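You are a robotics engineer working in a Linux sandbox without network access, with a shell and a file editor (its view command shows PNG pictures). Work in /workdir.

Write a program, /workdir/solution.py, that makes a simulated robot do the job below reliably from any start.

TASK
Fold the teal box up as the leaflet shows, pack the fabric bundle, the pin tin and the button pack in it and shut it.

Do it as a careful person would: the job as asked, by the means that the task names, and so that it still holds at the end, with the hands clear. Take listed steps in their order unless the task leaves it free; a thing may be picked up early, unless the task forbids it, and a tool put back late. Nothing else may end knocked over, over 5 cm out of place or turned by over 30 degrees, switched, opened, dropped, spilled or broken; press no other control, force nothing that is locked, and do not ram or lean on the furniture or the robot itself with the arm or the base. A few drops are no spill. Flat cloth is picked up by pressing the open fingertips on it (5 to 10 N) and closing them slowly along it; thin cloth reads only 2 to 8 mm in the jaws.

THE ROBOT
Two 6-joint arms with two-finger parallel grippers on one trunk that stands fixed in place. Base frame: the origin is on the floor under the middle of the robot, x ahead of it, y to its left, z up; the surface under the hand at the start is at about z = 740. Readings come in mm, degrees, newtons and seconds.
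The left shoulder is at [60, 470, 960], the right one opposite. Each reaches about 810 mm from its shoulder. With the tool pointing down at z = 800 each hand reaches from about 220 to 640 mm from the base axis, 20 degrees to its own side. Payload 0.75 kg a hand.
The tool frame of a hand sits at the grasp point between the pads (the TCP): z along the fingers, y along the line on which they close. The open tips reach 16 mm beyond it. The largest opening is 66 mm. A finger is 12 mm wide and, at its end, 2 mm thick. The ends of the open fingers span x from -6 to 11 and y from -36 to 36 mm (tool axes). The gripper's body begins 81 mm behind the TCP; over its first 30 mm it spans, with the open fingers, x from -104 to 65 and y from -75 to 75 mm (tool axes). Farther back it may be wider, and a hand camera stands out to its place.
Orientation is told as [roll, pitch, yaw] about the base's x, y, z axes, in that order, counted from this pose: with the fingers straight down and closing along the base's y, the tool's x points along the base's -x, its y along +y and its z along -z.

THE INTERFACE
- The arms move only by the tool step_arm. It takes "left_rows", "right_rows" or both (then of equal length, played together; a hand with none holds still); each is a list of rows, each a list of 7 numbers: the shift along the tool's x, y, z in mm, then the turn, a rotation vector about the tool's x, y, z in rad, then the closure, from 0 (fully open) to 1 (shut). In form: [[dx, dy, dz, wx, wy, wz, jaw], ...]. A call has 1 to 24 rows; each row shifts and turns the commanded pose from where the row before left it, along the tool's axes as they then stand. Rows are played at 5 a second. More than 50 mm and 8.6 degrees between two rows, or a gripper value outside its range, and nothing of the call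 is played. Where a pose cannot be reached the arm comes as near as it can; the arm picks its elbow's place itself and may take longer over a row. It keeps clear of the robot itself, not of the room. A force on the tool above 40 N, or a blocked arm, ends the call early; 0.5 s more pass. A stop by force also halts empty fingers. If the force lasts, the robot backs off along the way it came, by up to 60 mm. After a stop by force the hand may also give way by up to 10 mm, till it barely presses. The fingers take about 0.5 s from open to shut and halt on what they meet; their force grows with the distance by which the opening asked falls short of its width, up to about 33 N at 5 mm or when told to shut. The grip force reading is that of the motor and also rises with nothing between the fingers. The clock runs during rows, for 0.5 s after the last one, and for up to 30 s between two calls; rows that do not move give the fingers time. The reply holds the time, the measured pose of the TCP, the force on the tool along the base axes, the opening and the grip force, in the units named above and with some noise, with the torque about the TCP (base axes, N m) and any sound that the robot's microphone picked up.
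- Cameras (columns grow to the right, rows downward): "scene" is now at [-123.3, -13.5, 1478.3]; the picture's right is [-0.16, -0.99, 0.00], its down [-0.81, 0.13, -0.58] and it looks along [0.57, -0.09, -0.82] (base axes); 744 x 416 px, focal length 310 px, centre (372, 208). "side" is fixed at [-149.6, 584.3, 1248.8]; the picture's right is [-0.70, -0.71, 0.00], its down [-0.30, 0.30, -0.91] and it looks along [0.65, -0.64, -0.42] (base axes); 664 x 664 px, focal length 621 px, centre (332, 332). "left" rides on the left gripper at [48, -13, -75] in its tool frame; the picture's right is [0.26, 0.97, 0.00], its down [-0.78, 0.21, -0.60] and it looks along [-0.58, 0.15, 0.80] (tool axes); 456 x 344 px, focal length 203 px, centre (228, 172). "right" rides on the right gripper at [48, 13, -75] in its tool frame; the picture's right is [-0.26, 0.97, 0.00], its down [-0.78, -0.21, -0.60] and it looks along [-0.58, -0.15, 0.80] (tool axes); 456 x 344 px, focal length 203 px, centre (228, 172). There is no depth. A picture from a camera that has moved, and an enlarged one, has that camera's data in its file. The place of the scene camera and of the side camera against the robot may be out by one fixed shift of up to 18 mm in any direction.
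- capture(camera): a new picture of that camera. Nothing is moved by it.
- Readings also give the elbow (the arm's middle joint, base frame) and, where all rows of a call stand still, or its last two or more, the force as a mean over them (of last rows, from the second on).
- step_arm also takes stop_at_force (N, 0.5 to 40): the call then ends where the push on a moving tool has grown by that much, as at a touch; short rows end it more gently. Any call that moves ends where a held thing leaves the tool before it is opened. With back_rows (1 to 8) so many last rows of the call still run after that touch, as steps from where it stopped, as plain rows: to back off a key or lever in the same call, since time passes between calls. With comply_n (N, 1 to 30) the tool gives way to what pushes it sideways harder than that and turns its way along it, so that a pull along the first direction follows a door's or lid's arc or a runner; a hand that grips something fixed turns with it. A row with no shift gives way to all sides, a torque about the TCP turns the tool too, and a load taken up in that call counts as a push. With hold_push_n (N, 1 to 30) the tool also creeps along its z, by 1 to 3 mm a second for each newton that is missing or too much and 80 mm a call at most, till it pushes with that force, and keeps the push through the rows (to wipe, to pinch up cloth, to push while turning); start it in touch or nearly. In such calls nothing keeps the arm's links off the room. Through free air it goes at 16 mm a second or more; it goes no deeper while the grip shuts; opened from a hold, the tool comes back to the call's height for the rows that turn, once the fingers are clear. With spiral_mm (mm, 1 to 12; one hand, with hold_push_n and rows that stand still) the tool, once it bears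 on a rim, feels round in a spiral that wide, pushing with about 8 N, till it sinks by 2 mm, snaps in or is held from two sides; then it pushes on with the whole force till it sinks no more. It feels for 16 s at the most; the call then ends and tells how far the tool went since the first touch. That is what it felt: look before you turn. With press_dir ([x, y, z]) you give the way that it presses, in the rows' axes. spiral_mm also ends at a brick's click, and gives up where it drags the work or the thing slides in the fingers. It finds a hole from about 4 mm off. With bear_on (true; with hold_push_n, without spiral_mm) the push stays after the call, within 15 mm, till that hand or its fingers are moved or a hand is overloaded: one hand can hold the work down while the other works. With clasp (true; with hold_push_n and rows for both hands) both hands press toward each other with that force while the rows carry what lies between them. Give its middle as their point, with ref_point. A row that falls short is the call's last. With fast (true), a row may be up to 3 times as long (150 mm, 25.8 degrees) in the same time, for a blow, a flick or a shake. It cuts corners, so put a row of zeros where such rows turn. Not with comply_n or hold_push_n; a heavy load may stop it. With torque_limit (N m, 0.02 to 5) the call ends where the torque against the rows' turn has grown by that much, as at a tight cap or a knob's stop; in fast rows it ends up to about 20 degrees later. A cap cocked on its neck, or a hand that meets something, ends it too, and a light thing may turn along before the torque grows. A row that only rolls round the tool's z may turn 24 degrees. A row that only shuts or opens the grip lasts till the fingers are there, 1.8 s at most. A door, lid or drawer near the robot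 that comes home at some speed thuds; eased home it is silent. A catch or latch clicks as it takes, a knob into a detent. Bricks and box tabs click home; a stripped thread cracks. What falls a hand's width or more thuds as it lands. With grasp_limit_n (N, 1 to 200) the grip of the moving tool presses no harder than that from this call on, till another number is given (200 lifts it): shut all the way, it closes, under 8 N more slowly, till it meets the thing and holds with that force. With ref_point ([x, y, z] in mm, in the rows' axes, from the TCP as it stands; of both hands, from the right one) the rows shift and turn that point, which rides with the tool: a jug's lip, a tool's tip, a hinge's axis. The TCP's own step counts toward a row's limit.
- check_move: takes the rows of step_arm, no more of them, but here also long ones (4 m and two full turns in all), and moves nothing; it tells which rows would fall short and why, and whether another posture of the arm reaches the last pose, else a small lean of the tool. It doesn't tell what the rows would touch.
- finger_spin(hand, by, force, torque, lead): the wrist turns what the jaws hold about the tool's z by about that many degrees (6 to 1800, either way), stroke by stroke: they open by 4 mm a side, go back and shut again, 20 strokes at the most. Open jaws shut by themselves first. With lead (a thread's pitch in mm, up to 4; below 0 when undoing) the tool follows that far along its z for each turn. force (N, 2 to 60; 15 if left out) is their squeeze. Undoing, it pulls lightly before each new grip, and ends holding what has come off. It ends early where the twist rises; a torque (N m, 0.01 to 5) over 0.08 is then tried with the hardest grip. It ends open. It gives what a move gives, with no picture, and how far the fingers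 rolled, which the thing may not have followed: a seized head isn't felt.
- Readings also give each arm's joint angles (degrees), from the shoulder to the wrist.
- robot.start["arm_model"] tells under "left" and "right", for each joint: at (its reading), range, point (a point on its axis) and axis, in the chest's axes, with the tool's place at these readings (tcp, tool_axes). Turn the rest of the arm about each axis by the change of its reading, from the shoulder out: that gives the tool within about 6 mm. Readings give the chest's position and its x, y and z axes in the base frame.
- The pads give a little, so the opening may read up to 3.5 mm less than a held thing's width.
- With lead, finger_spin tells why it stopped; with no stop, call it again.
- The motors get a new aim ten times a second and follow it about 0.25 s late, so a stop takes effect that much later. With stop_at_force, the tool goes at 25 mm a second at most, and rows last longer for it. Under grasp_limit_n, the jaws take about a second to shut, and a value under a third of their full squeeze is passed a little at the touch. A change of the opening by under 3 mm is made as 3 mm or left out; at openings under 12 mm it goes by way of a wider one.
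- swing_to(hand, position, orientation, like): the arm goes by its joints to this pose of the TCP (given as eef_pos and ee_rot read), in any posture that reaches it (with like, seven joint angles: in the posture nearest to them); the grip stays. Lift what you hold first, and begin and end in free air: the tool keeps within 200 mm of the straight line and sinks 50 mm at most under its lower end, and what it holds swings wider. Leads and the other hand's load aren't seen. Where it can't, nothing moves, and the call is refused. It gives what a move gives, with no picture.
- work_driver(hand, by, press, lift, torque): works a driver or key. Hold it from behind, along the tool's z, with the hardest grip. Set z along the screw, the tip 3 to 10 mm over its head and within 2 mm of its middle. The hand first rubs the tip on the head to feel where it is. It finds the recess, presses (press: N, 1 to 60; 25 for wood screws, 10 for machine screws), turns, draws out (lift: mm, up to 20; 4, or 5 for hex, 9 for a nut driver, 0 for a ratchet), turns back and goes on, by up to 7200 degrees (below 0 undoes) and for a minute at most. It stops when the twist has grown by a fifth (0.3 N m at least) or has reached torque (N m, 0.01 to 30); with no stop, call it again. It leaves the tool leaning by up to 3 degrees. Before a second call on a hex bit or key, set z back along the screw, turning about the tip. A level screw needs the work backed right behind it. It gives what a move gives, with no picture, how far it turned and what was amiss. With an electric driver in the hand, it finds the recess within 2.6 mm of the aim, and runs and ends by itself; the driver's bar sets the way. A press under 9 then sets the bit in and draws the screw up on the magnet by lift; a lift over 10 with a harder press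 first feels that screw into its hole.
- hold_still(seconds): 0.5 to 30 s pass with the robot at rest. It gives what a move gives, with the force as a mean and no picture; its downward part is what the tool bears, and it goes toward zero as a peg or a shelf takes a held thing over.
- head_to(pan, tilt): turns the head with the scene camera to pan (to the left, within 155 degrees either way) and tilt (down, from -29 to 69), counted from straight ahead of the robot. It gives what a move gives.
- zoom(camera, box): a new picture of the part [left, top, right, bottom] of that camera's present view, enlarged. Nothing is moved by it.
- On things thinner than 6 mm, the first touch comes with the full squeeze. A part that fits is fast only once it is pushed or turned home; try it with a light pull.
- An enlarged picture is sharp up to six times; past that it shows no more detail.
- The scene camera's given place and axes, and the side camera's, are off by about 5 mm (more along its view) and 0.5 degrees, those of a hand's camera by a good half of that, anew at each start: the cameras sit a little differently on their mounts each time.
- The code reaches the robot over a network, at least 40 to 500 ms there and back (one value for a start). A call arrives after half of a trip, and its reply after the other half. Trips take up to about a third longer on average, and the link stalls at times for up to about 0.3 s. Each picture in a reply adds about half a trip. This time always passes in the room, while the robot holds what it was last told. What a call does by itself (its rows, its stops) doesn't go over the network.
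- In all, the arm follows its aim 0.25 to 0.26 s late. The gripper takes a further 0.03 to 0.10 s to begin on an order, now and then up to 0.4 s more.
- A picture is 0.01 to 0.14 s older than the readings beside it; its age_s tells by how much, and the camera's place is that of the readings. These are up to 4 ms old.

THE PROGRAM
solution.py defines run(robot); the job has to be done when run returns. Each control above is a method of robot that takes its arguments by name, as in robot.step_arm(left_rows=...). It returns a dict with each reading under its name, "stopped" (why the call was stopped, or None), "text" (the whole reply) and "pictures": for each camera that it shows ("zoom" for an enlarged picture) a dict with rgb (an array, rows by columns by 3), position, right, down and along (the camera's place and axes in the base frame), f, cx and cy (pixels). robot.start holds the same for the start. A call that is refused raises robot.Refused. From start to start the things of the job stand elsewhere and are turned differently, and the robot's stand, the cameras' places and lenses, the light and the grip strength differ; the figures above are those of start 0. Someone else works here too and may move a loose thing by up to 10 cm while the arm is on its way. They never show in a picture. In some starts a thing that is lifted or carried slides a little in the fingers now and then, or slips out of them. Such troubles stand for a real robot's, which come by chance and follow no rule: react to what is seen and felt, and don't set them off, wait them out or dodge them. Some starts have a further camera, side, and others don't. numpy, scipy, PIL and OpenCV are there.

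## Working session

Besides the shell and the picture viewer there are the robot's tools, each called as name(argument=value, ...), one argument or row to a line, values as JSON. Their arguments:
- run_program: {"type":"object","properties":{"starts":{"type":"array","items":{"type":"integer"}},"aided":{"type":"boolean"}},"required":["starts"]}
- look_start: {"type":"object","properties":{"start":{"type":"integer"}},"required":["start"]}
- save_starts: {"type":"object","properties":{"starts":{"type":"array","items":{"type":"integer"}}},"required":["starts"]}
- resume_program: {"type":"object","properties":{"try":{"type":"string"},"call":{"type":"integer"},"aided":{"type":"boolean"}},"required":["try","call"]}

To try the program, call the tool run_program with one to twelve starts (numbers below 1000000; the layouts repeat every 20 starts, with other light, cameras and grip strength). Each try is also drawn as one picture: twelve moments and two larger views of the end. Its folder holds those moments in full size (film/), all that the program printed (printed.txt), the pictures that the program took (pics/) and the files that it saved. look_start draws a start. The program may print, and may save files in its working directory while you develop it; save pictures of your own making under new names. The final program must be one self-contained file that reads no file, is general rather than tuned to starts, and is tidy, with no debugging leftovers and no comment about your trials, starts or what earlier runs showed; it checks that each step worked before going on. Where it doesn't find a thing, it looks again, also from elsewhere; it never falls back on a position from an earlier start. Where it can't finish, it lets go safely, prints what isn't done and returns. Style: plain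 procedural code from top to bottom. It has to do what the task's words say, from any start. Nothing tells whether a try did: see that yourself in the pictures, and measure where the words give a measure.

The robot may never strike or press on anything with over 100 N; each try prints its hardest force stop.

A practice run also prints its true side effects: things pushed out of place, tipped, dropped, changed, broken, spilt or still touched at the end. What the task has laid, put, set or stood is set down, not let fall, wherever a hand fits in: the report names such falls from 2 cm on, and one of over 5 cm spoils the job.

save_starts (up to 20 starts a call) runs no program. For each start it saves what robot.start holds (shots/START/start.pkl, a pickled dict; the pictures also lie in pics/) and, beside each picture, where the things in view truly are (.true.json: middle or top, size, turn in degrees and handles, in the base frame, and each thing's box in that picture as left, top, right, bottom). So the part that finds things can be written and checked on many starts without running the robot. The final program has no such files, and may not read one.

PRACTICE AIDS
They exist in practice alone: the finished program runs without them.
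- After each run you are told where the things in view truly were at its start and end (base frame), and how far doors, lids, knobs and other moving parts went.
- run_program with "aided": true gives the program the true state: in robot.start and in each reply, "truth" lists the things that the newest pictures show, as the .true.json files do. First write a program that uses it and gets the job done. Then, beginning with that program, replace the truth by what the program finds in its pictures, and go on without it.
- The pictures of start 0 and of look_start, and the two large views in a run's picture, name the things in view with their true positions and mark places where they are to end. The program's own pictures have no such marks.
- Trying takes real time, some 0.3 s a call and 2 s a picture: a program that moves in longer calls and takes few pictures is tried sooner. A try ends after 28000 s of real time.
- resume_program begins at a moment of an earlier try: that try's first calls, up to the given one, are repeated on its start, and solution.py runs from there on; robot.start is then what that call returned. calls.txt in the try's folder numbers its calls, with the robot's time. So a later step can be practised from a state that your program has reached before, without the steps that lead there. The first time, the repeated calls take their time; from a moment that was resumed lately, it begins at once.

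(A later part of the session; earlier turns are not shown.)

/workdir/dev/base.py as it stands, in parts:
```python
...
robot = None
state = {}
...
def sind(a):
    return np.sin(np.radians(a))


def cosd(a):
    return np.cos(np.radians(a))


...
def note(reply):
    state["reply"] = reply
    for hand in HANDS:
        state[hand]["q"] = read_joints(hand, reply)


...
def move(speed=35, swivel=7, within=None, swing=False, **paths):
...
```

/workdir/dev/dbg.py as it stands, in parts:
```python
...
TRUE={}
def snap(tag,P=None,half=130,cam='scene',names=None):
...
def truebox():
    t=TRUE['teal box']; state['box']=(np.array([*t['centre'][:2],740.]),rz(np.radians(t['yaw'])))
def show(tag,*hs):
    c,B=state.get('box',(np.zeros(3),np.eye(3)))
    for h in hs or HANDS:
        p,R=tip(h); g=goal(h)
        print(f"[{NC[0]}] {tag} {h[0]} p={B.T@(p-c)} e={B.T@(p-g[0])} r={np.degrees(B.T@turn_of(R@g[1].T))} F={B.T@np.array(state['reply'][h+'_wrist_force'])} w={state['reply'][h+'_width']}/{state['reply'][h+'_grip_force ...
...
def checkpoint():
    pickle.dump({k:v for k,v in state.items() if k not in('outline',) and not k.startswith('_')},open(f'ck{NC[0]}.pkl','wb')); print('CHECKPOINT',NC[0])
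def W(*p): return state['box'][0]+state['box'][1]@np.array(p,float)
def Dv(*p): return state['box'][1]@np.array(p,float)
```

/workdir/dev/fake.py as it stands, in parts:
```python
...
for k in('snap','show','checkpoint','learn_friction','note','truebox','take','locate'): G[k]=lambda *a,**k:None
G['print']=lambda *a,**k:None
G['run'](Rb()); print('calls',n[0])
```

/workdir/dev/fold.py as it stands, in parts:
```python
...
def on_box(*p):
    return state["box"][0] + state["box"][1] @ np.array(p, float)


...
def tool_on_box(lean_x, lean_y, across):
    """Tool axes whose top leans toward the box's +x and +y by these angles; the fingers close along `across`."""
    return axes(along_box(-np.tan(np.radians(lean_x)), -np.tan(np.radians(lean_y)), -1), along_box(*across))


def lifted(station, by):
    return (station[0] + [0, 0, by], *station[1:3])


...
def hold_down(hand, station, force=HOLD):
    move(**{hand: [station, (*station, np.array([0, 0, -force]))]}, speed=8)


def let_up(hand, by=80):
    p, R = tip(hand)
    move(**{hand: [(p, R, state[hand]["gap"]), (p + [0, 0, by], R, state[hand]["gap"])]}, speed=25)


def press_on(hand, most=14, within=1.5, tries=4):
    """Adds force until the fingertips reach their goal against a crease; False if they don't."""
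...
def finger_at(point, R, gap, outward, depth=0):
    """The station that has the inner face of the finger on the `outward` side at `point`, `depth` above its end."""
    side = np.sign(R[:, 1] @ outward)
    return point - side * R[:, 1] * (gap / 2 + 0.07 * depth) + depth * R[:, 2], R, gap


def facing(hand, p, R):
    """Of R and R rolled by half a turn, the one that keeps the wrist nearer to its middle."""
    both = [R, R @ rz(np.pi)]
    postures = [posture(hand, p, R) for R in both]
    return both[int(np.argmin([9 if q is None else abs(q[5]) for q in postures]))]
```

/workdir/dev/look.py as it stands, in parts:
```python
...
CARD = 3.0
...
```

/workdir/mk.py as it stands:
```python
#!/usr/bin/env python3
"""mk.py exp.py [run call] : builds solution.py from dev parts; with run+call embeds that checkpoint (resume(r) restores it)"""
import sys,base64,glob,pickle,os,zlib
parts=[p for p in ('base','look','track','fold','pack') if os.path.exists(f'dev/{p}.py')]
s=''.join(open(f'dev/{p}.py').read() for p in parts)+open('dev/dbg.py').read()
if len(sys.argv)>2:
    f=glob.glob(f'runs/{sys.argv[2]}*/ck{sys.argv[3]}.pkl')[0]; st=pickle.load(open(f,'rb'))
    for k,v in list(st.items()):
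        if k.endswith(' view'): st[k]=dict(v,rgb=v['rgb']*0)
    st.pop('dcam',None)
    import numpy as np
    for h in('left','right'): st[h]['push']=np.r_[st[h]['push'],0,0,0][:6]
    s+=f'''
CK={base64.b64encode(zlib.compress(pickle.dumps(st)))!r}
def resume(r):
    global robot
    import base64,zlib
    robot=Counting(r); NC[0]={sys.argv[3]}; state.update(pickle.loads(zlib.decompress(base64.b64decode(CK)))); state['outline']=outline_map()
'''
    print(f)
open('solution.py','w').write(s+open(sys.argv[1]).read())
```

run_program(
  starts=[7,2],
  aided=true,
)

```text
start 7: the program ran to its end; ended at 119 s after 77 calls; force stops 0; side effects: none; picture: runs/020_start7/film.png
truly, at the start (base frame, mm): teal box middle [336.0, -103.0, 741.0], turned -126.0 degrees; fabric bundle middle [247.0, 299.0, 749.0], turned 159.0 degrees; teal box inside top [337.0, -104.0, 743.0], turned -126.0 degrees; pin tin middle [349.0, 299.0, 749.0], turned 171.0 degrees; button pack middle [464.0, 263.0, 749.0], turned 75.0 degrees; teal box front wall middle [245.0, -37.0, 741.0], turned to -0.0 degrees (shut 90.0, open 0.0); teal box left front ear middle [308.0, 50.0, 741.0], turned to -0.0 degrees (shut 90.0, open 0.0); teal box wall top middle [222.0, -20.0, 741.0], turned to -0.0 degrees (shut 90.0, open 0.0); teal box inner wall middle [199.0, -3.0, 741.0], turned to -0.0 degrees (shut 90.0, open 0.0); teal box left side middle [399.0, -17.0, 741.0], turned to -0.0 degrees (shut 90.0, open 0.0); teal box right front ear middle [182.0, -123.0, 741.0], turned to -0.0 degrees (shut 90.0, open 0.0); teal box right side middle [272.0, -190.0, 741.0], turned to -0.0 degrees (shut 90.0, open 0.0); teal box back wall middle [426.0, -169.0, 741.0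], turned to -0.0 degrees (shut 90.0, open 0.0); teal box left back ear middle [489.0, -83.0, 741.0], turned to 0.0 degrees (shut 90.0, open 0.0); thread cone middle [595.0, 615.0, 771.0], turned -90.0 degrees; teal box right back ear middle [362.0, -255.0, 741.0], turned to 0.0 degrees (shut 90.0, open 0.0)
truly, at the end (base frame, mm): teal box middle [398.0, -30.0, 742.0], turned -163.0 degrees; fabric bundle middle [247.0, 299.0, 749.0], turned 159.0 degrees; teal box inside top [398.0, -32.0, 743.0], turned -163.0 degrees; pin tin middle [349.0, 299.0, 749.0], turned 171.0 degrees; button pack middle [464.0, 263.0, 749.0], turned 75.0 degrees; teal box right lid wing middle [370.0, -271.0, 742.0], turned to 0.0 degrees (shut 90.0, open 0.0); teal box lid flap middle [492.0, -338.0, 742.0], turned to 0.0 degrees (shut 90.0, open 0.0); teal box lid middle [462.0, -240.0, 741.0], turned to 0.0 degrees (shut 90.0, open 0.0); folded yellow t-shirt middle [318.0, -653.0, 771.0], turned -89.0 degrees; teal box right back ear middle [328.0, -168.0, 742.0], turned to 0.0 degrees (shut 90.0, open 0.0); folded yellow t-shirt middle [316.0, -650.0, 750.0], turned -91.0 degrees; teal box inner wall middle [348.0, 132.0, 742.0], turned to 0.1 degrees (shut 90.0, open 0.0); teal box back wall middle [431.0, -137.0, 742.0], turned to -0.0 degrees (shut 90.0, open 0.0); teal box left lid wing middle [556.0, -214.0, 742.0], turned to 0.1 degrees (shut 90.0, open 0.0); teal box wall top middle [356.0, 105.0, 742.0], turned to -0.1 degrees (shut 90.0, open 0.0); teal box left front ear middle [467.0, 109.0, 742.0], turned to 0.0 degrees (shut 90.0, open 0.0)
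truly, parts that move: teal box front wall turns from 90 (shut) to 0 (open) degrees: -0 at the start, -0 to -0 on the way, 0 at the end; teal box left front ear turns from 90 (shut) to 0 (open) degrees: -0 at the start, -0 to -0 on the way, 0 at the end; teal box wall top turns from 90 (shut) to 0 (open) degrees: -0 at the start, -0.2 to -0 on the way, -0.1 at the end; teal box inner wall turns from 90 (shut) to 0 (open) degrees: -0 at the start, -0 to 0.2 on the way, 0.1 at the end; teal box left side turns from 90 (shut) to 0 (open) degrees: -0 at the start, -0 to -0 on the way, 0 at the end; teal box right front ear turns from 90 (shut) to 0 (open) degrees: -0 at the start, -0 to -0 on the way, 0 at the end; teal box right side turns from 90 (shut) to 0 (open) degrees: -0 at the start, -0 to -0 on the way, 0 at the end; teal box back wall turns from 90 (shut) to 0 (open) degrees: -0 at the start, -0 to -0 on the way, -0 at the end
(np.float64(0.6270190250574189), 17)
[398.6 -29.8 740. ] [  -0.   -0. -163.]
[77] cal: box [398.0, -30.0, 742.0] y-163.0 t0
CHECKPOINT 77

start 2: the program ran to its end; ended at 116 s after 66 calls; force stops 0; side effects: none; picture: runs/020_start2/film.png
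truly, at the start (base frame, mm): teal box middle [459.0, -90.0, 741.0], turned -150.0 degrees; fabric bundle middle [353.0, 280.0, 749.0], turned 127.0 degrees; teal box inside top [459.0, -91.0, 743.0], turned -150.0 degrees; pin tin middle [455.0, 275.0, 749.0], turned -37.0 degrees; button pack middle [601.0, 262.0, 749.0], turned -54.0 degrees; teal box right front ear middle [310.0, -46.0, 741.0], turned to -0.0 degrees (shut 90.0, open 0.0); teal box front wall middle [403.0, 8.0, 741.0], turned to -0.0 degrees (shut 90.0, open 0.0); teal box wall top middle [388.0, 33.0, 741.0], turned to -0.0 degrees (shut 90.0, open 0.0); teal box right side middle [366.0, -143.0, 741.0], turned to -0.0 degrees (shut 90.0, open 0.0); teal box inner wall middle [374.0, 57.0, 741.0], turned to -0.0 degrees (shut 90.0, open 0.0); teal box left front ear middle [495.0, 61.0, 741.0], turned to -0.0 degrees (shut 90.0, open 0.0); teal box left side middle [552.0, -36.0, 741.0], turned to -0.0 degrees (shut 90.0, open 0.0); teal box right back ear middle [422.0, -240.0, 741.0], turned to 0.0 degrees (shut 90.0, open 0.0); teal box back wall middle [515.0, -187.0, 741.0], turned to -0.0 degrees (shut 90.0, open 0.0); teal box left back ear middle [607.0, -133.0, 741.0], turned to 0.0 degrees (shut 90.0, open 0.0); teal box right lid wing middle [486.0, -331.0, 741.0], turned to 0.0 degrees (shut 90.0, open 0.0)
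truly, at the end (base frame, mm): teal box middle [398.0, -30.0, 742.0], turned -163.0 degrees; fabric bundle middle [353.0, 280.0, 749.0], turned 127.0 degrees; teal box inside top [398.0, -32.0, 743.0], turned -163.0 degrees; pin tin middle [455.0, 275.0, 749.0], turned -37.0 degrees; button pack middle [601.0, 262.0, 749.0], turned -54.0 degrees; teal box right lid wing middle [368.0, -271.0, 742.0], turned to 0.0 degrees (shut 90.0, open 0.0); teal box lid flap middle [490.0, -338.0, 742.0], turned to 0.0 degrees (shut 90.0, open 0.0); teal box lid middle [460.0, -240.0, 741.0], turned to 0.0 degrees (shut 90.0, open 0.0); teal box right back ear middle [327.0, -168.0, 742.0], turned to 0.0 degrees (shut 90.0, open 0.0); folded yellow t-shirt middle [468.0, -653.0, 771.0], turned -89.0 degrees; teal box inner wall middle [349.0, 133.0, 741.0], turned to 0.0 degrees (shut 90.0, open 0.0); folded yellow t-shirt middle [466.0, -650.0, 750.0], turned -91.0 degrees; teal box back wall middle [430.0, -138.0, 742.0], turned to -0.0 degrees (shut 90.0, open 0.0); teal box left lid wing middle [554.0, -216.0, 742.0], turned to 0.0 degrees (shut 90.0, open 0.0); teal box wall top middle [357.0, 105.0, 742.0], turned to -0.0 degrees (shut 90.0, open 0.0); teal box left front ear middle [468.0, 108.0, 742.0], turned to 0.0 degrees (shut 90.0, open 0.0)
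truly, parts that move: teal box right front ear turns from 90 (shut) to 0 (open) degrees: -0 at the start, -0 to -0 on the way, 0 at the end; teal box front wall turns from 90 (shut) to 0 (open) degrees: -0 at the start, -0 to -0 on the way, 0 at the end; teal box wall top turns from 90 (shut) to 0 (open) degrees: -0 at the start, -0.2 to -0 on the way, -0 at the end; teal box right side turns from 90 (shut) to 0 (open) degrees: -0 at the start, -0 to -0 on the way, 0 at the end; teal box inner wall turns from 90 (shut) to 0 (open) degrees: -0 at the start, -0 to 0.2 on the way, 0 at the end; teal box left front ear turns from 90 (shut) to 0 (open) degrees: -0 at the start, -0 to -0 on the way, 0 at the end; teal box left side turns from 90 (shut) to 0 (open) degrees: -0 at the start, -0 to -0 on the way, 0 at the end; teal box right back ear turns from 90 (shut) to 0 (open) degrees: 0 at the start, 0 to 0 on the way, 0 at the end
(np.float64(0.8018821254744399), 17)
[399.7 -29.7 740. ] [  -0.    -0.  -163.2]
[66] cal: box [398.0, -30.0, 742.0] y-163.0 t0
CHECKPOINT 66
```

```bash
cd /workdir
cat > dev/e11.py <<'E'
def pin_side(side):
    hand = "right" if side > 0 else "left"
    p = on_box(side * 90, side * 35, CARD)
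    return p, facing(hand, p, tool_on_box(side * 10, side * (8 if side > 0 else 22), (1, 0, 0))), 6

def run(r):
    resume(r)
    side=-1; hand='left'; other='right'; Y=-55; gap=50
    R=facing(hand,on_box(side*132,Y,0),tool_on_box(side*12,-14,(1,0,0)))
    def f(th,H=0,T=0,rad=214,dz=0,D=0):
        o,u=Dv(side*cosd(th),0,sind(th)),Dv(-side*sind(th),0,cosd(th))
        return (*finger_at(W(-side*81.5,Y,1.6+dz)+rad*o,R,gap,Dv(side,0,0)),T*u-H*o-[0,0,D])
    pin=pin_side(1)
    move(right=lifted(pin,40),left=f(0,rad=222,dz=40),swing=True)
    move(right=lifted(pin,8),left=f(0,rad=222,dz=8),within=1)
    hold_down('right',pin,18); show('pin')
    move(left=f(0,rad=222,D=2),speed=4); show('down','left')
    move(left=[f(0,H=2,D=2),f(0,H=6,D=1)],speed=2); show('push','left'); snap('',half=200)
    move(left=f(3,H=6,T=0.5),speed=1.5); show('3','left'); snap('',half=200)
    move(left=f(15,H=6,T=1.5),speed=3); show('15','left'); snap('',half=200)
    move(left=f(36,H=6,T=2),speed=4); show('36'); snap('',half=200)
    move(left=f(20,H=3,T=0),speed=6); show('20','left'); snap('',half=200)
    move(left=[f(1,H=2,T=0),f(1,rad=224),f(1,rad=224,dz=60)],speed=8); let_up('right'); snap('end',half=200)
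    checkpoint()
E
python3 mk.py dev/e11.py 020_start7 77; python3 dev/fake.py
```

```text
runs/020_start7/ck77.pkl
calls 11
```

resume_program(
  try="020_start7",
  call=77,
  aided=true,
)

```text
start 7: the program ran to its end; ended at 154 s after 22 calls; force stops 0; side effects: none; picture: runs/021_start7/film.png
truly, at the start (base frame, mm): teal box middle [336.0, -103.0, 741.0], turned -126.0 degrees; fabric bundle middle [247.0, 299.0, 749.0], turned 159.0 degrees; teal box inside top [337.0, -104.0, 743.0], turned -126.0 degrees; pin tin middle [349.0, 299.0, 749.0], turned 171.0 degrees; button pack middle [464.0, 263.0, 749.0], turned 75.0 degrees; teal box front wall middle [245.0, -37.0, 741.0], turned to -0.0 degrees (shut 90.0, open 0.0); teal box left front ear middle [308.0, 50.0, 741.0], turned to -0.0 degrees (shut 90.0, open 0.0); teal box wall top middle [222.0, -20.0, 741.0], turned to -0.0 degrees (shut 90.0, open 0.0); teal box inner wall middle [199.0, -3.0, 741.0], turned to -0.0 degrees (shut 90.0, open 0.0); teal box left side middle [399.0, -17.0, 741.0], turned to -0.0 degrees (shut 90.0, open 0.0); teal box right front ear middle [182.0, -123.0, 741.0], turned to -0.0 degrees (shut 90.0, open 0.0); teal box right side middle [272.0, -190.0, 741.0], turned to -0.0 degrees (shut 90.0, open 0.0); teal box back wall middle [426.0, -169.0, 741.0], turned to -0.0 degrees (shut 90.0, open 0.0); teal box left back ear middle [489.0, -83.0, 741.0], turned to 0.0 degrees (shut 90.0, open 0.0); thread cone middle [595.0, 615.0, 771.0], turned -90.0 degrees; teal box right back ear middle [362.0, -255.0, 741.0], turned to 0.0 degrees (shut 90.0, open 0.0)
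truly, at the end (base frame, mm): teal box middle [388.0, -26.0, 742.0], turned -158.0 degrees; fabric bundle middle [247.0, 299.0, 749.0], turned 159.0 degrees; teal box inside top [389.0, -27.0, 743.0], turned -158.0 degrees; pin tin middle [349.0, 299.0, 749.0], turned 171.0 degrees; button pack middle [464.0, 263.0, 749.0], turned 75.0 degrees; teal box left side middle [488.0, 14.0, 742.0], turned to -0.0 degrees (shut 90.0, open 0.0); teal box right side middle [289.0, -66.0, 741.0], turned to 0.0 degrees (shut 90.0, open 0.0); teal box left front ear middle [446.0, 119.0, 742.0], turned to 0.9 degrees (shut 90.0, open 0.0); teal box right back ear middle [331.0, -170.0, 742.0], turned to 0.2 degrees (shut 90.0, open 0.0); teal box back wall middle [430.0, -130.0, 742.0], turned to 0.0 degrees (shut 90.0, open 0.0); teal box front wall middle [346.0, 78.0, 742.0], turned to 0.0 degrees (shut 90.0, open 0.0); teal box left back ear middle [529.0, -89.0, 742.0], turned to 0.0 degrees (shut 90.0, open 0.0); teal box right front ear middle [247.0, 38.0, 742.0], turned to 0.1 degrees (shut 90.0, open 0.0); teal box wall top middle [336.0, 105.0, 742.0], turned to -0.1 degrees (shut 90.0, open 0.0); teal box inner wall middle [325.0, 131.0, 742.0], turned to 0.0 degrees (shut 90.0, open 0.0); teal box right lid wing middle [382.0, -268.0, 742.0], turned to 0.0 degrees (shut 90.0, open 0.0)
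truly, parts that move: teal box front wall turns from 90 (shut) to 0 (open) degrees: -0 at the start, -0 to -0 on the way, 0 at the end; teal box left front ear turns from 90 (shut) to 0 (open) degrees: -0 at the start, -0 to 0.9 on the way, 0.9 at the end; teal box wall top turns from 90 (shut) to 0 (open) degrees: -0 at the start, -0.2 to -0 on the way, -0.1 at the end; teal box inner wall turns from 90 (shut) to 0 (open) degrees: -0 at the start, -0 to 0.2 on the way, 0 at the end; teal box left side turns from 90 (shut) to 0 (open) degrees: -0 at the start, -0 to -0 on the way, -0 at the end; teal box right front ear turns from 90 (shut) to 0 (open) degrees: -0 at the start, -0 to 0.1 on the way, 0.1 at the end; teal box right side turns from 90 (shut) to 0 (open) degrees: -0 at the start, -0 to -0 on the way, 0 at the end; teal box back wall turns from 90 (shut) to 0 (open) degrees: -0 at the start, -0 to -0 on the way, 0 at the end
[84] pin l p=[-117.7  -54.    17.4] e=[-1.7  2.2  2.9] r=[ 0.6  0.5 -0.3] F=[-14.6  20.2  -4.3] w=49.0/0.0
[84] pin r p=[88.1 35.2  5.1] e=[-1.9  0.2  2.1] r=[-0.3  0.2 -0.1] F=[-9.6 -8.2 23.4] w=5.0/0.1
[85] down l p=[-117.4  -56.7    7.3] e=[-1.4 -0.5  0.8] r=[-0.   0.5 -0.6] F=[ 3.5 -6.5  6.9] w=49.0/0.2
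[86] push l p=[-56.8 -30.9  13.9] e=[51.2 25.3  7.4] r=[ 1.6 -3.6 -3.6] F=[-5.   9.5 -3. ] w=49.0/0.0
[88] : box [388.0, -26.0, 742.0] y-158.0 t0
[89] 3 l p=[-52.3 -33.7  17.6] e=[55.4 22.5 -0.1] r=[ 0.9 -4.8 -3.3] F=[-9.9 16.7 -5.4] w=49.0/0.0
[90] : box [388.0, -26.0, 742.0] y-158.0 t0
[91] 15 l p=[-40.8 -35.4  58.5] e=[59.9 20.8 -3.3] r=[ 0.5 -5.7 -3.7] F=[-1.8  0.4 -5.7] w=49.0/0.0
[92] : box [388.0, -26.0, 742.0] y-158.0 t0
[93] 36 l p=[ -9.7 -36.9 127.9] e=[57.5 19.3 -4.4] r=[ 0.5 -5.3 -4.1] F=[-8.4 15.1 -2.3] w=49.0/0.0
[93] 36 r p=[91.9 36.5  5.2] e=[1.9 1.5 2.2] r=[ 0.2 -0.2  0.3] F=[-2.7 -2.8 26.7] w=5.5/0.0
[94] : box [388.0, -26.0, 742.0] y-158.0 t0
[95] 20 l p=[-70.3 -44.6  80.6] e=[24.8 11.6  0.9] r=[ 0.7 -2.2 -1.9] F=[ 11.7 -17.9   0.1] w=49.0/0.0
[96] : box [388.0, -26.0, 742.0] y-158.0 t0
[99] end: box [388.0, -26.0, 742.0] y-158.0 t0
CHECKPOINT 99
```

```bash
cd /workdir
cat > dev/e11.py <<'E'
def pin_side(side,y):
    hand = "right" if side > 0 else "left"
    p = on_box(side * 90, y, CARD+1.5)
    return p, facing(hand, p, tool_on_box(side * 8, side * (8 if side > 0 else 28), (1, 0, 0))), 6

def tilt(side,Y,lx,ly,start,Hs,top,depth):
    hand,other=('right','left') if side>0 else ('left','right'); gap=50
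    R=facing(hand,on_box(side*132,Y,0),tool_on_box(side*lx,ly,(1,0,0)))
    e=np.array([163+51*cosd(start),51*sind(start)]); L=np.linalg.norm(e); t0=np.degrees(np.arctan2(e[1],e[0]))
    def f(th,H=0,T=0,out=0,dz=0,D=0):
        o,u=Dv(side*cosd(th+t0),0,sind(th+t0)),Dv(-side*sind(th+t0),0,cosd(th+t0))
        return (*finger_at(W(-side*81.5,Y,dz+(0.4+5*sind(abs(ly)) if not depth else 0))+(L+out)*o,R,gap,Dv(side,0,0),depth),T*u-H*o-[0,0,D])
    pin=pin_side(-side,Y)
    move(**{other:lifted(pin,50),hand:f(0,out=10,dz=50)},swing=True)
    move(**{other:lifted(pin,8),hand:f(0,out=10,dz=8)},within=1)
    hold_down(other,pin,18); show('pin',other)
    D=0 if depth else 4
    move(**{hand:f(0,out=10,D=D)},speed=4); show('down',hand)
    move(**{hand:[f(0,H=Hs/2,D=D),f(0,H=Hs,D=D/2)]},speed=2); show('push',hand); snap('',half=200)
    move(**{hand:f(3,H=Hs,T=0.5)},speed=1.5); show('3',hand); snap('',half=200)
    move(**{hand:f(15,H=Hs,T=1.5)},speed=3); show('15',hand); snap('',half=200)
    move(**{hand:f(top,H=Hs,T=2)},speed=4); show('top'); snap('',half=200)
    move(**{hand:f(top-15,H=Hs/2,T=0)},speed=6); show('back',hand); snap('',half=200)
    move(**{hand:[f(2,H=1,T=0),f(2,out=12),f(2,out=12,dz=60)]},speed=8); let_up(other); snap('end',half=200)

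def run(r):
    resume(r)
    tilt(1,0,12,0,0,5,36,0)
    a=TRUE['teal box left side']['now']
    if a>5:
        truebox(); tilt(-1,-20,12,-25,a,3,40,min(12,51*sind(a)-3))
    checkpoint()
E
python3 mk.py dev/e11.py 020_start7 77; sed -i "s/^G\['print'\]=/G['TRUE']=__import__('collections').defaultdict(lambda:{'now':20})\nG['print']=/" dev/fake.py; python3 dev/fake.py
```

```text
runs/020_start7/ck77.pkl
! tilt 819 n3 apart92 | l q4>49 reach560 plat170 dq2 body76 q=[-42  59  55 -27  49  51] | r q4>40 reach434 plat7 dq3 body93 q=[ 65  35  99 -13  40 -31]
! tilt 822 n2 apart92 | r q4>39 reach433 plat5 dq1 body85 q=[ 65  36  99 -14  39 -31]
! tilt 823 n6 apart82 | r q4>39 reach440 plat7 dq0 body85 q=[ 64  37  98 -13  40 -32]
! tilt 824 n8 apart82 | r q4>40 reach440 plat15 dq0 body86 q=[ 64  35  97 -13  41 -33]
! tilt 828 n19 apart82 | r q4>40 reach453 plat11 dq1 body93 q=[ 65  27  98 -11  48 -34]
calls 22
```

resume_program(
  try="020_start7",
  call=77,
  aided=true,
)

```text
start 7: the program ran to its end; ended at 186 s after 43 calls; force stops 0; side effects: none; picture: runs/022_start7/film.png
truly, at the start (base frame, mm): teal box middle [336.0, -103.0, 741.0], turned -126.0 degrees; fabric bundle middle [247.0, 299.0, 749.0], turned 159.0 degrees; teal box inside top [337.0, -104.0, 743.0], turned -126.0 degrees; pin tin middle [349.0, 299.0, 749.0], turned 171.0 degrees; button pack middle [464.0, 263.0, 749.0], turned 75.0 degrees; teal box front wall middle [245.0, -37.0, 741.0], turned to -0.0 degrees (shut 90.0, open 0.0); teal box left front ear middle [308.0, 50.0, 741.0], turned to -0.0 degrees (shut 90.0, open 0.0); teal box wall top middle [222.0, -20.0, 741.0], turned to -0.0 degrees (shut 90.0, open 0.0); teal box inner wall middle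 [199.0, -3.0, 741.0], turned to -0.0 degrees (shut 90.0, open 0.0); teal box left side middle [399.0, -17.0, 741.0], turned to -0.0 degrees (shut 90.0, open 0.0); teal box right front ear middle [182.0, -123.0, 741.0], turned to -0.0 degrees (shut 90.0, open 0.0); teal box right side middle [272.0, -190.0, 741.0], turned to -0.0 degrees (shut 90.0, open 0.0); teal box back wall middle [426.0, -169.0, 741.0], turned to -0.0 degrees (shut 90.0, open 0.0); teal box left back ear middle [489.0, -83.0, 741.0], turned to 0.0 degrees (shut 90.0, open 0.0); thread cone middle [595.0, 615.0, 771.0], turned -90.0 degrees; teal box right back ear middle [362.0, -255.0, 741.0], turned to 0.0 degrees (shut 90.0, open 0.0)
truly, at the end (base frame, mm): teal box middle [404.0, -29.0, 742.0], turned -160.0 degrees; fabric bundle middle [247.0, 299.0, 749.0], turned 159.0 degrees; teal box inside top [405.0, -31.0, 743.0], turned -160.0 degrees; pin tin middle [349.0, 299.0, 749.0], turned 171.0 degrees; button pack middle [464.0, 263.0, 749.0], turned 75.0 degrees; teal box left side middle [501.0, 6.0, 756.0], turned to 33.1 degrees (shut 90.0, open 0.0); teal box right side middle [304.0, -65.0, 746.0], turned to 9.2 degrees (shut 90.0, open 0.0); teal box left front ear middle [463.0, 112.0, 756.0], turned to 0.8 degrees (shut 90.0, open 0.0); teal box right front ear middle [266.0, 41.0, 746.0], turned to 0.6 degrees (shut 90.0, open 0.0); teal box left back ear middle [539.0, -99.0, 755.0], turned to 0.1 degrees (shut 90.0, open 0.0); teal box front wall middle [366.0, 77.0, 742.0], turned to 0.8 degrees (shut 90.0, open 0.0); teal box right back ear middle [342.0, -170.0, 746.0], turned to 0.3 degrees (shut 90.0, open 0.0); teal box wall top middle [356.0, 104.0, 742.0], turned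 to -0.1 degrees (shut 90.0, open 0.0); teal box back wall middle [443.0, -135.0, 741.0], turned to -0.0 degrees (shut 90.0, open 0.0); teal box inner wall middle [347.0, 131.0, 743.0], turned to 0.0 degrees (shut 90.0, open 0.0); teal box right lid wing middle [389.0, -271.0, 742.0], turned to 1.4 degrees (shut 90.0, open 0.0)
truly, parts that move: teal box front wall turns from 90 (shut) to 0 (open) degrees: -0 at the start, -0 to 2.5 on the way, 0.8 at the end; teal box left front ear turns from 90 (shut) to 0 (open) degrees: -0 at the start, -0 to 0.8 on the way, 0.8 at the end; teal box wall top turns from 90 (shut) to 0 (open) degrees: -0 at the start, -0.1 to -0 on the way, -0.1 at the end; teal box inner wall turns from 90 (shut) to 0 (open) degrees: -0 at the start, -0 to 0.1 on the way, 0 at the end; teal box left side turns from 90 (shut) to 0 (open) degrees: -0 at the start, -0 to 61.9 on the way, 33.1 at the end; teal box right front ear turns from 90 (shut) to 0 (open) degrees: -0 at the start, -0.4 to 0.6 on the way, 0.6 at the end; teal box right side turns from 90 (shut) to 0 (open) degrees: -0 at the start, -0.5 to 34 on the way, 9.2 at the end; teal box back wall turns from 90 (shut) to 0 (open) degrees: -0 at the start, -0 to 10.6 on the way, -0 at the end
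[84] pin l p=[-90.9  -0.1   6.4] e=[-0.9 -0.1  1.9] r=[-1.3  3.7 -2.9] F=[ 4.5  4.4 22.9] w=5.0/0.1
[85] down r p=[118.5   0.7   6.7] e=[0.4 0.7 1.2] r=[-0.1 -0.2 -0.4] F=[ 0.6  1.2 14. ] w=50.2/1.1
[86] push r p=[104.6   1.6   6.9] e=[-3.5  1.6  1.3] r=[0.5 0.8 0.7] F=[20.   1.3 15.6] w=52.0/6.9
[88] : box [399.0, -28.0, 742.0] y-162.0 t0
[89] 3 r p=[96.6  9.1 15.4] e=[-11.1   9.1  -1.4] r=[1.3 1.3 0.7] F=[12.2  1.9 -7.2] w=51.5/4.2
[90] : box [407.0, -27.0, 745.0] y-160.0 t2 LS=2
[91] 15 r p=[89.3  8.6 60.6] e=[-11.5   8.6  -0.4] r=[1.  1.6 0.8] F=[14.2  0.8 -6. ] w=51.8/5.7
[92] : box [409.0, -26.0, 760.0] y-160.0 t13 LS=13 RS=6 FW=2 BW=4
[93] top l p=[-100.2   -6.1    5.9] e=[-10.2  -6.1   1.4] r=[-2.1  4.7 -2.9] F=[ 2.3 -3.  28.2] w=5.2/0.7
[93] top r p=[ 42.9  20.1 137.9] e=[-24.3  20.1   6.5] r=[ 1.1  3.7 -0.7] F=[ 3.4  2.4 -6.2] w=50.0/0.1
[94] : box [407.0, -26.0, 747.0] y-160.0 t4 LS=4 LLW=1
[95] back r p=[81.3  6.2 84.4] e=[-12.6   6.2   2.1] r=[0.1 1.7 0.2] F=[-2.5 -2.1  4.1] w=50.0/0.1
[96] : box [407.0, -26.0, 747.0] y-160.0 t4 LS=4 LLW=1
[99] end: box [407.0, -26.0, 742.0] y-160.0 t0 LS=8 LLW=1
[106] pin r p=[ 88.5 -19.9   5.3] e=[-1.5  0.1  0.8] r=[-0.   0.4  0.1] F=[-4.9 -5.2 21.4] w=4.8/0.0
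[107] down l p=[-116.2  -19.4    7.8] e=[ 0.3  1.  -0.3] r=[ 0.1  0.4 -0.3] F=[  5.2 -11.4   7.2] w=49.8/0.1
[108] push l p=[-105.8  -15.9   11.6] e=[0.7 4.5 3.8] r=[ 0.8 -0.3  0. ] F=[-19.6  12.6  -3.8] w=51.2/4.6
[109] : box [406.0, -27.0, 741.0] y-160.0 t0 LS=12
[110] 3 l p=[-101.8  -15.5   23.6] e=[4.  4.8 4.7] r=[ 0.9 -0.7  0.3] F=[-20.3  15.3  -4.7] w=51.2/4.6
[111] : box [406.0, -28.0, 742.0] y-160.0 t0 LS=26
[112] 15 l p=[-79.9 -12.8  65.1] e=[17.4  7.6  2.3] r=[ 0.5 -1.7 -0.6] F=[-13.5  11.7  -3.5] w=50.8/2.6
[113] : box [405.0, -28.0, 752.0] y-161.0 t7 RS=7 LS=53 FW=1 BW=2
[114] top l p=[-24.7 -13.  142.4] e=[27.3  7.3 -0.9] r=[ 0.2 -2.2 -1.8] F=[-11.2  15.4  -2.6] w=50.2/1.3
[114] top r p=[ 90.6 -19.3   5.1] e=[0.6 0.7 0.6] r=[ 0.4 -0.1  0.2] F=[-1.8 -3.3 25.2] w=5.5/0.0
[115] : box [392.0, -33.0, 788.0] y-160.0 t34 RS=34 LS=62 FW=2 BW=11 RLW=3
[116] back l p=[-71.9 -18.7  95. ] e=[11.6  1.6 -2.3] r=[-0.2 -1.2 -1.1] F=[  8.9 -16.8   0.3] w=50.0/0.1
[117] : box [401.0, -30.0, 768.0] y-161.0 t19 RS=19 LS=42 FW=2 BW=4 RLW=3
[120] end: box [404.0, -29.0, 742.0] y-160.0 t0 LS=33 RS=9 RLW=1
CHECKPOINT 120
```

```bash
cd /workdir
cat > dev/e12.py <<'E'
def run(r):
    resume(r); snap('',half=200); truebox()
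    side=-1; hand,other='left','right'; Y=-20; gap=40
    R=facing(hand,on_box(side*132,Y,0),tool_on_box(side*10,-28,(1,0,0)))
    def f(th,T=0):
        o,u=Dv(side*cosd(th),0,sind(th)),Dv(-side*sind(th),0,cosd(th))
        k=np.clip((th-70)/20,0,1); a=max(th,60)
        return (*finger_at(W(side*81.5,Y,1.5)+(51-9*k)*o-1.5*u,R,gap,Dv(side,0,0),10*(1-k)),T*Dv(-side*sind(a),0,cosd(a)))
    p=W(25,Y,4.5); pin=(p,facing(other,p,tool_on_box(15,22,(0,1,0))),40)
    move(**{other:lifted(pin,50),hand:lifted(f(15),50)},swing=True)
    move(**{other:lifted(pin,8),hand:f(20)},within=1)
    move(**{other:[pin,(*pin,Dv(side*2,0,-24))]},speed=8); show('pin',other)
    last=33
    for th in (70,90,105,120,135):
        move(**{hand:[f(a,4) for a in np.linspace(last,th,4)]},speed=4); show(f'th{th}',hand)
        press_on(hand,16); show(f'th{th}',hand); print('   ff',state['box'][1].T@state[hand]['push'][:3]); snap('',half=200)
        last=th-45
        move(**{hand:[f(th-20),f(last)]},speed=6); snap('rel',half=200)
    note(robot.hold_still(seconds=20)); snap('wait',half=200); show('')
    move(**{hand:lifted(f(last),60)}); let_up(other); snap('end',half=200)
    checkpoint()
E
python3 mk.py dev/e12.py 022_start7 120; python3 dev/fake.py
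```

```text
runs/022_start7/ck120.pkl
! run 819 n17 apart20 | l q4>46 reach554 plat178 dq1 body77 q=[-42  49  69 -29  46  51]
! run 822 n7 apart22 | l q4>47 reach548 plat180 dq2 body92 q=[-39  54  60 -29  49  52]
! run 819 n16 apart14 | l q4>44 reach548 plat180 dq1 body92 q=[-43  48  71 -30  44  50]
! run 822 n7 apart16 | l q4>45 reach543 plat182 dq1 body100 q=[-40  52  63 -29  49  51]
! run 819 n15 apart10 | l q4>43 reach543 plat177 dq1 body100 q=[-44  47  73 -30  43  50]
! run 822 n7 apart12 | l q4>44 reach536 plat179 dq1 body104 q=[-41  50  66 -29  47  51]
! run 819 n14 apart4 | l q4>41 reach536 plat169 dq1 body96 q=[-45  47  74 -31  41  50]
! run 822 n7 apart7 | l q4>42 reach528 plat173 dq1 body99 q=[-42  49  69 -29  46  51]
! run 824 n2 apart19 | l q4>49 reach533 plat197 dq3 body138 q=[-42  43  67 -26  52  46]
! let_up 731 n11 apart12 | r q4>28 reach471 plat120 dq3 body58 q=[50 34 88 20 38 14]
calls 15
```

resume_program(
  try="022_start7",
  call=120,
  aided=true,
)

```text
start 7: the program ran to its end; ended at 271 s after 54 calls; force stops 0; side effects: none; picture: runs/023_start7/film.png
truly, at the start (base frame, mm): teal box middle [336.0, -103.0, 741.0], turned -126.0 degrees; fabric bundle middle [247.0, 299.0, 749.0], turned 159.0 degrees; teal box inside top [337.0, -104.0, 743.0], turned -126.0 degrees; pin tin middle [349.0, 299.0, 749.0], turned 171.0 degrees; button pack middle [464.0, 263.0, 749.0], turned 75.0 degrees; teal box front wall middle [245.0, -37.0, 741.0], turned to -0.0 degrees (shut 90.0, open 0.0); teal box left front ear middle [308.0, 50.0, 741.0], turned to -0.0 degrees (shut 90.0, open 0.0); teal box wall top middle [222.0, -20.0, 741.0], turned to -0.0 degrees (shut 90.0, open 0.0); teal box inner wall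 middle [199.0, -3.0, 741.0], turned to -0.0 degrees (shut 90.0, open 0.0); teal box left side middle [399.0, -17.0, 741.0], turned to -0.0 degrees (shut 90.0, open 0.0); teal box right front ear middle [182.0, -123.0, 741.0], turned to -0.0 degrees (shut 90.0, open 0.0); teal box right side middle [272.0, -190.0, 741.0], turned to -0.0 degrees (shut 90.0, open 0.0); teal box back wall middle [426.0, -169.0, 741.0], turned to -0.0 degrees (shut 90.0, open 0.0); teal box left back ear middle [489.0, -83.0, 741.0], turned to 0.0 degrees (shut 90.0, open 0.0); thread cone middle [595.0, 615.0, 771.0], turned -90.0 degrees; teal box right back ear middle [362.0, -255.0, 741.0], turned to 0.0 degrees (shut 90.0, open 0.0)
truly, at the end (base frame, mm): teal box middle [407.0, -28.0, 742.0], turned -160.0 degrees; fabric bundle middle [247.0, 299.0, 749.0], turned 159.0 degrees; teal box inside top [407.0, -29.0, 743.0], turned -160.0 degrees; pin tin middle [349.0, 299.0, 749.0], turned 171.0 degrees; button pack middle [464.0, 263.0, 749.0], turned 75.0 degrees; teal box left side middle [500.0, 6.0, 760.0], turned to 46.1 degrees (shut 90.0, open 0.0); teal box right side middle [306.0, -64.0, 746.0], turned to 9.2 degrees (shut 90.0, open 0.0); teal box left front ear middle [461.0, 112.0, 760.0], turned to 0.4 degrees (shut 90.0, open 0.0); teal box front wall middle [368.0, 78.0, 742.0], turned to 0.2 degrees (shut 90.0, open 0.0); teal box right front ear middle [268.0, 42.0, 746.0], turned to 0.6 degrees (shut 90.0, open 0.0); teal box back wall middle [445.0, -133.0, 741.0], turned to -0.0 degrees (shut 90.0, open 0.0); teal box wall top middle [358.0, 105.0, 742.0], turned to -0.1 degrees (shut 90.0, open 0.0); teal box left back ear middle [538.0, -99.0, 760.0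], turned to 0.1 degrees (shut 90.0, open 0.0); teal box right back ear middle [345.0, -169.0, 746.0], turned to 0.3 degrees (shut 90.0, open 0.0); teal box inner wall middle [349.0, 132.0, 742.0], turned to 0.0 degrees (shut 90.0, open 0.0); teal box lid middle [482.0, -234.0, 741.0], turned to 0.0 degrees (shut 90.0, open 0.0)
truly, parts that move: teal box front wall turns from 90 (shut) to 0 (open) degrees: -0 at the start, -0 to 2.5 on the way, 0.2 at the end; teal box left front ear turns from 90 (shut) to 0 (open) degrees: -0 at the start, -0 to 0.8 on the way, 0.4 at the end; teal box wall top turns from 90 (shut) to 0 (open) degrees: -0 at the start, -0.1 to -0 on the way, -0.1 at the end; teal box inner wall turns from 90 (shut) to 0 (open) degrees: -0 at the start, -0 to 0.1 on the way, 0 at the end; teal box left side turns from 90 (shut) to 0 (open) degrees: -0 at the start, -0 to 105.4 on the way, 46.1 at the end; teal box right front ear turns from 90 (shut) to 0 (open) degrees: -0 at the start, -0.4 to 0.6 on the way, 0.6 at the end; teal box right side turns from 90 (shut) to 0 (open) degrees: -0 at the start, -0.5 to 34 on the way, 9.2 at the end; teal box back wall turns from 90 (shut) to 0 (open) degrees: -0 at the start, -0 to 10.6 on the way, -0 at the end
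[122] : box [404.0, -29.0, 742.0] y-160.0 t0 LS=33 RS=9 RLW=1
[129] pin r p=[ 23.4 -21.1  11.6] e=[-1.6 -1.1  7.1] r=[1.5 1.9 2.9] F=[ 3.8 -6.2 29.4] w=37.2/0.1
[130] th70 l p=[-59.   -9.9  41. ] e=[19.4  7.  -2. ] r=[ 0.4 -1.8 -0.9] F=[-14.4  13.9  -6.6] w=39.5/3.2
[134] th70 l p=[-77.6 -19.   42. ] e=[ 0.8 -2.1 -1. ] r=[-0.3  0.2 -0.4] F=[-5.3  6.6 -3.4] w=39.0/0.7
   ff [0.1 0.1 0. ]
[135] : box [406.0, -27.0, 741.0] y-160.0 t0 LS=77 RS=9
[137] rel: box [406.0, -27.0, 741.0] y-160.0 t0 LS=52 RS=9
[138] th90 l p=[-32.9 -10.8  50.2] e=[30.3 10.7  4. ] r=[ 0.7 -2.1 -2. ] F=[-8.2 14.  -3.2] w=38.8/0.1
[142] th90 l p=[-62.3 -23.   45.9] e=[ 1.  -1.6 -0.3] r=[-0.1  0.  -0.2] F=[-5.2 10.8 -4.6] w=38.8/0.0
   ff [ 0.4 -1.8  1. ]
[143] : box [406.0, -27.0, 741.0] y-160.0 t0 LS=61 RS=9
[145] rel: box [406.0, -27.0, 741.0] y-160.0 t0 LS=33 RS=9
[146] th105 l p=[-19.1 -13.8  42.9] e=[33.2  7.7 -2.3] r=[-0.4 -2.2 -2.1] F=[-8.1 15.1 -4.8] w=38.8/0.0
[150] th105 l p=[-51.7 -22.5  44.2] e=[ 0.6 -1.1 -1. ] r=[ 0.1  0.  -0.3] F=[-7.9 15.2 -4.7] w=38.8/0.1
   ff [ 0.1 -0.5  0.3]
[151] : box [406.0, -27.0, 741.0] y-160.0 t0 LS=46 RS=9
[153] rel: box [406.0, -27.0, 741.0] y-160.0 t0 LS=46 RS=9
[154] th120 l p=[-19.5 -15.9  41.8] e=[22.5  5.5  0.5] r=[-0.1 -1.8 -1.3] F=[-11.2  13.2  -0.9] w=38.8/0.0
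[158] th120 l p=[-42.1 -22.3  39.6] e=[-0.1 -0.8 -1.7] r=[-0.1  0.   0.1] F=[-0.9  2.2 -4.7] w=38.8/0.1
   ff [-0.4  0.2  0.6]
[159] : box [406.0, -27.0, 741.0] y-160.0 t0 LS=46 RS=9
[161] rel: box [406.0, -27.0, 741.0] y-160.0 t0 LS=46 RS=9
[162] th135 l p=[-16.  -19.2  33.4] e=[17.1  2.2 -1.5] r=[-0.5 -1.1 -1.4] F=[-9.1 13.2 -1.9] w=38.8/0.1
[166] th135 l p=[-33.5 -24.1  31.7] e=[-0.4 -2.7 -3.3] r=[-0.4 -0.1  0. ] F=[-2.2  5.6 -4.1] w=38.8/0.0
   ff [-0.1 -0.8  0.5]
[167] : box [406.0, -27.0, 741.0] y-160.0 t0 LS=46 RS=9
[169] rel: box [406.0, -27.0, 741.0] y-160.0 t0 LS=46 RS=9
[171] wait: box [407.0, -28.0, 741.0] y-160.0 t0 LS=46 RS=9
[171]  l p=[-63.9 -23.1  45.4] e=[-0.7 -1.6 -0.8] r=[-0.1  0.   0.2] F=[  8.2 -13.8   2.6] w=38.8/0.0
[171]  r p=[ 23.1 -19.9  11.6] e=[-1.9  0.1  7.1] r=[1.8 2.1 3.4] F=[ 4.6 -3.4 32.8] w=37.8/0.1
[174] end: box [407.0, -28.0, 742.0] y-160.0 t0 LS=46 RS=9
CHECKPOINT 174
```

```bash
cd /workdir
cat > dev/e12.py <<'E'
def run(r):
    resume(r); snap('',half=200); truebox()
    side=-1; hand,other='left','right'; Y=-20; gap=30
    R=facing(hand,on_box(side*132,Y,0),tool_on_box(side*10,-28,(1,0,0)))
    def f(th,T=0):
        o,u=Dv(side*cosd(th),0,sind(th)),Dv(-side*sind(th),0,cosd(th))
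        k=np.clip((th-70)/20,0,1); a=max(th,60)
        return (*finger_at(W(side*81.5,Y,1.5)+(51-16*k)*o-1.5*u,R,gap,Dv(side,0,0),14*(1-k)),T*Dv(-side*sind(a),0,cosd(a)))
    p=W(50,Y+15,4.5); pin=(p,facing(other,p,tool_on_box(15,22,(1,0,0))),6)
    move(**{other:lifted(pin,50),hand:lifted(f(15),50)},swing=True)
    move(**{other:lifted(pin,8),hand:f(22)},within=1)
    move(**{other:[pin,(*pin,Dv(side*1,0,-12))]},speed=8)
    last=33
    for th,hold in ((90,0),(90,0),(90,20),(120,0),(120,20),(150,0),(150,20),(170,20)):
        move(**{hand:[f(a,1) for a in np.linspace(last,th,5)]},speed=6); show(f'th{th}',hand); snap('',half=200)
        if hold: note(robot.hold_still(seconds=hold)); show('held',hand); snap('',half=200)
        last=max(30,th-80)
        move(**{hand:[f(a) for a in np.linspace(th,last,4)[1:]]},speed=10); snap('rel',half=200)
        if hold: note(robot.hold_still(seconds=10)); snap('wait',half=200)
    move(**{hand:lifted(f(last),60)}); let_up(other); snap('end',half=200)
    checkpoint()
E
python3 mk.py dev/e12.py 022_start7 120; python3 dev/fake.py
```

```text
runs/022_start7/ck120.pkl
calls 21
```

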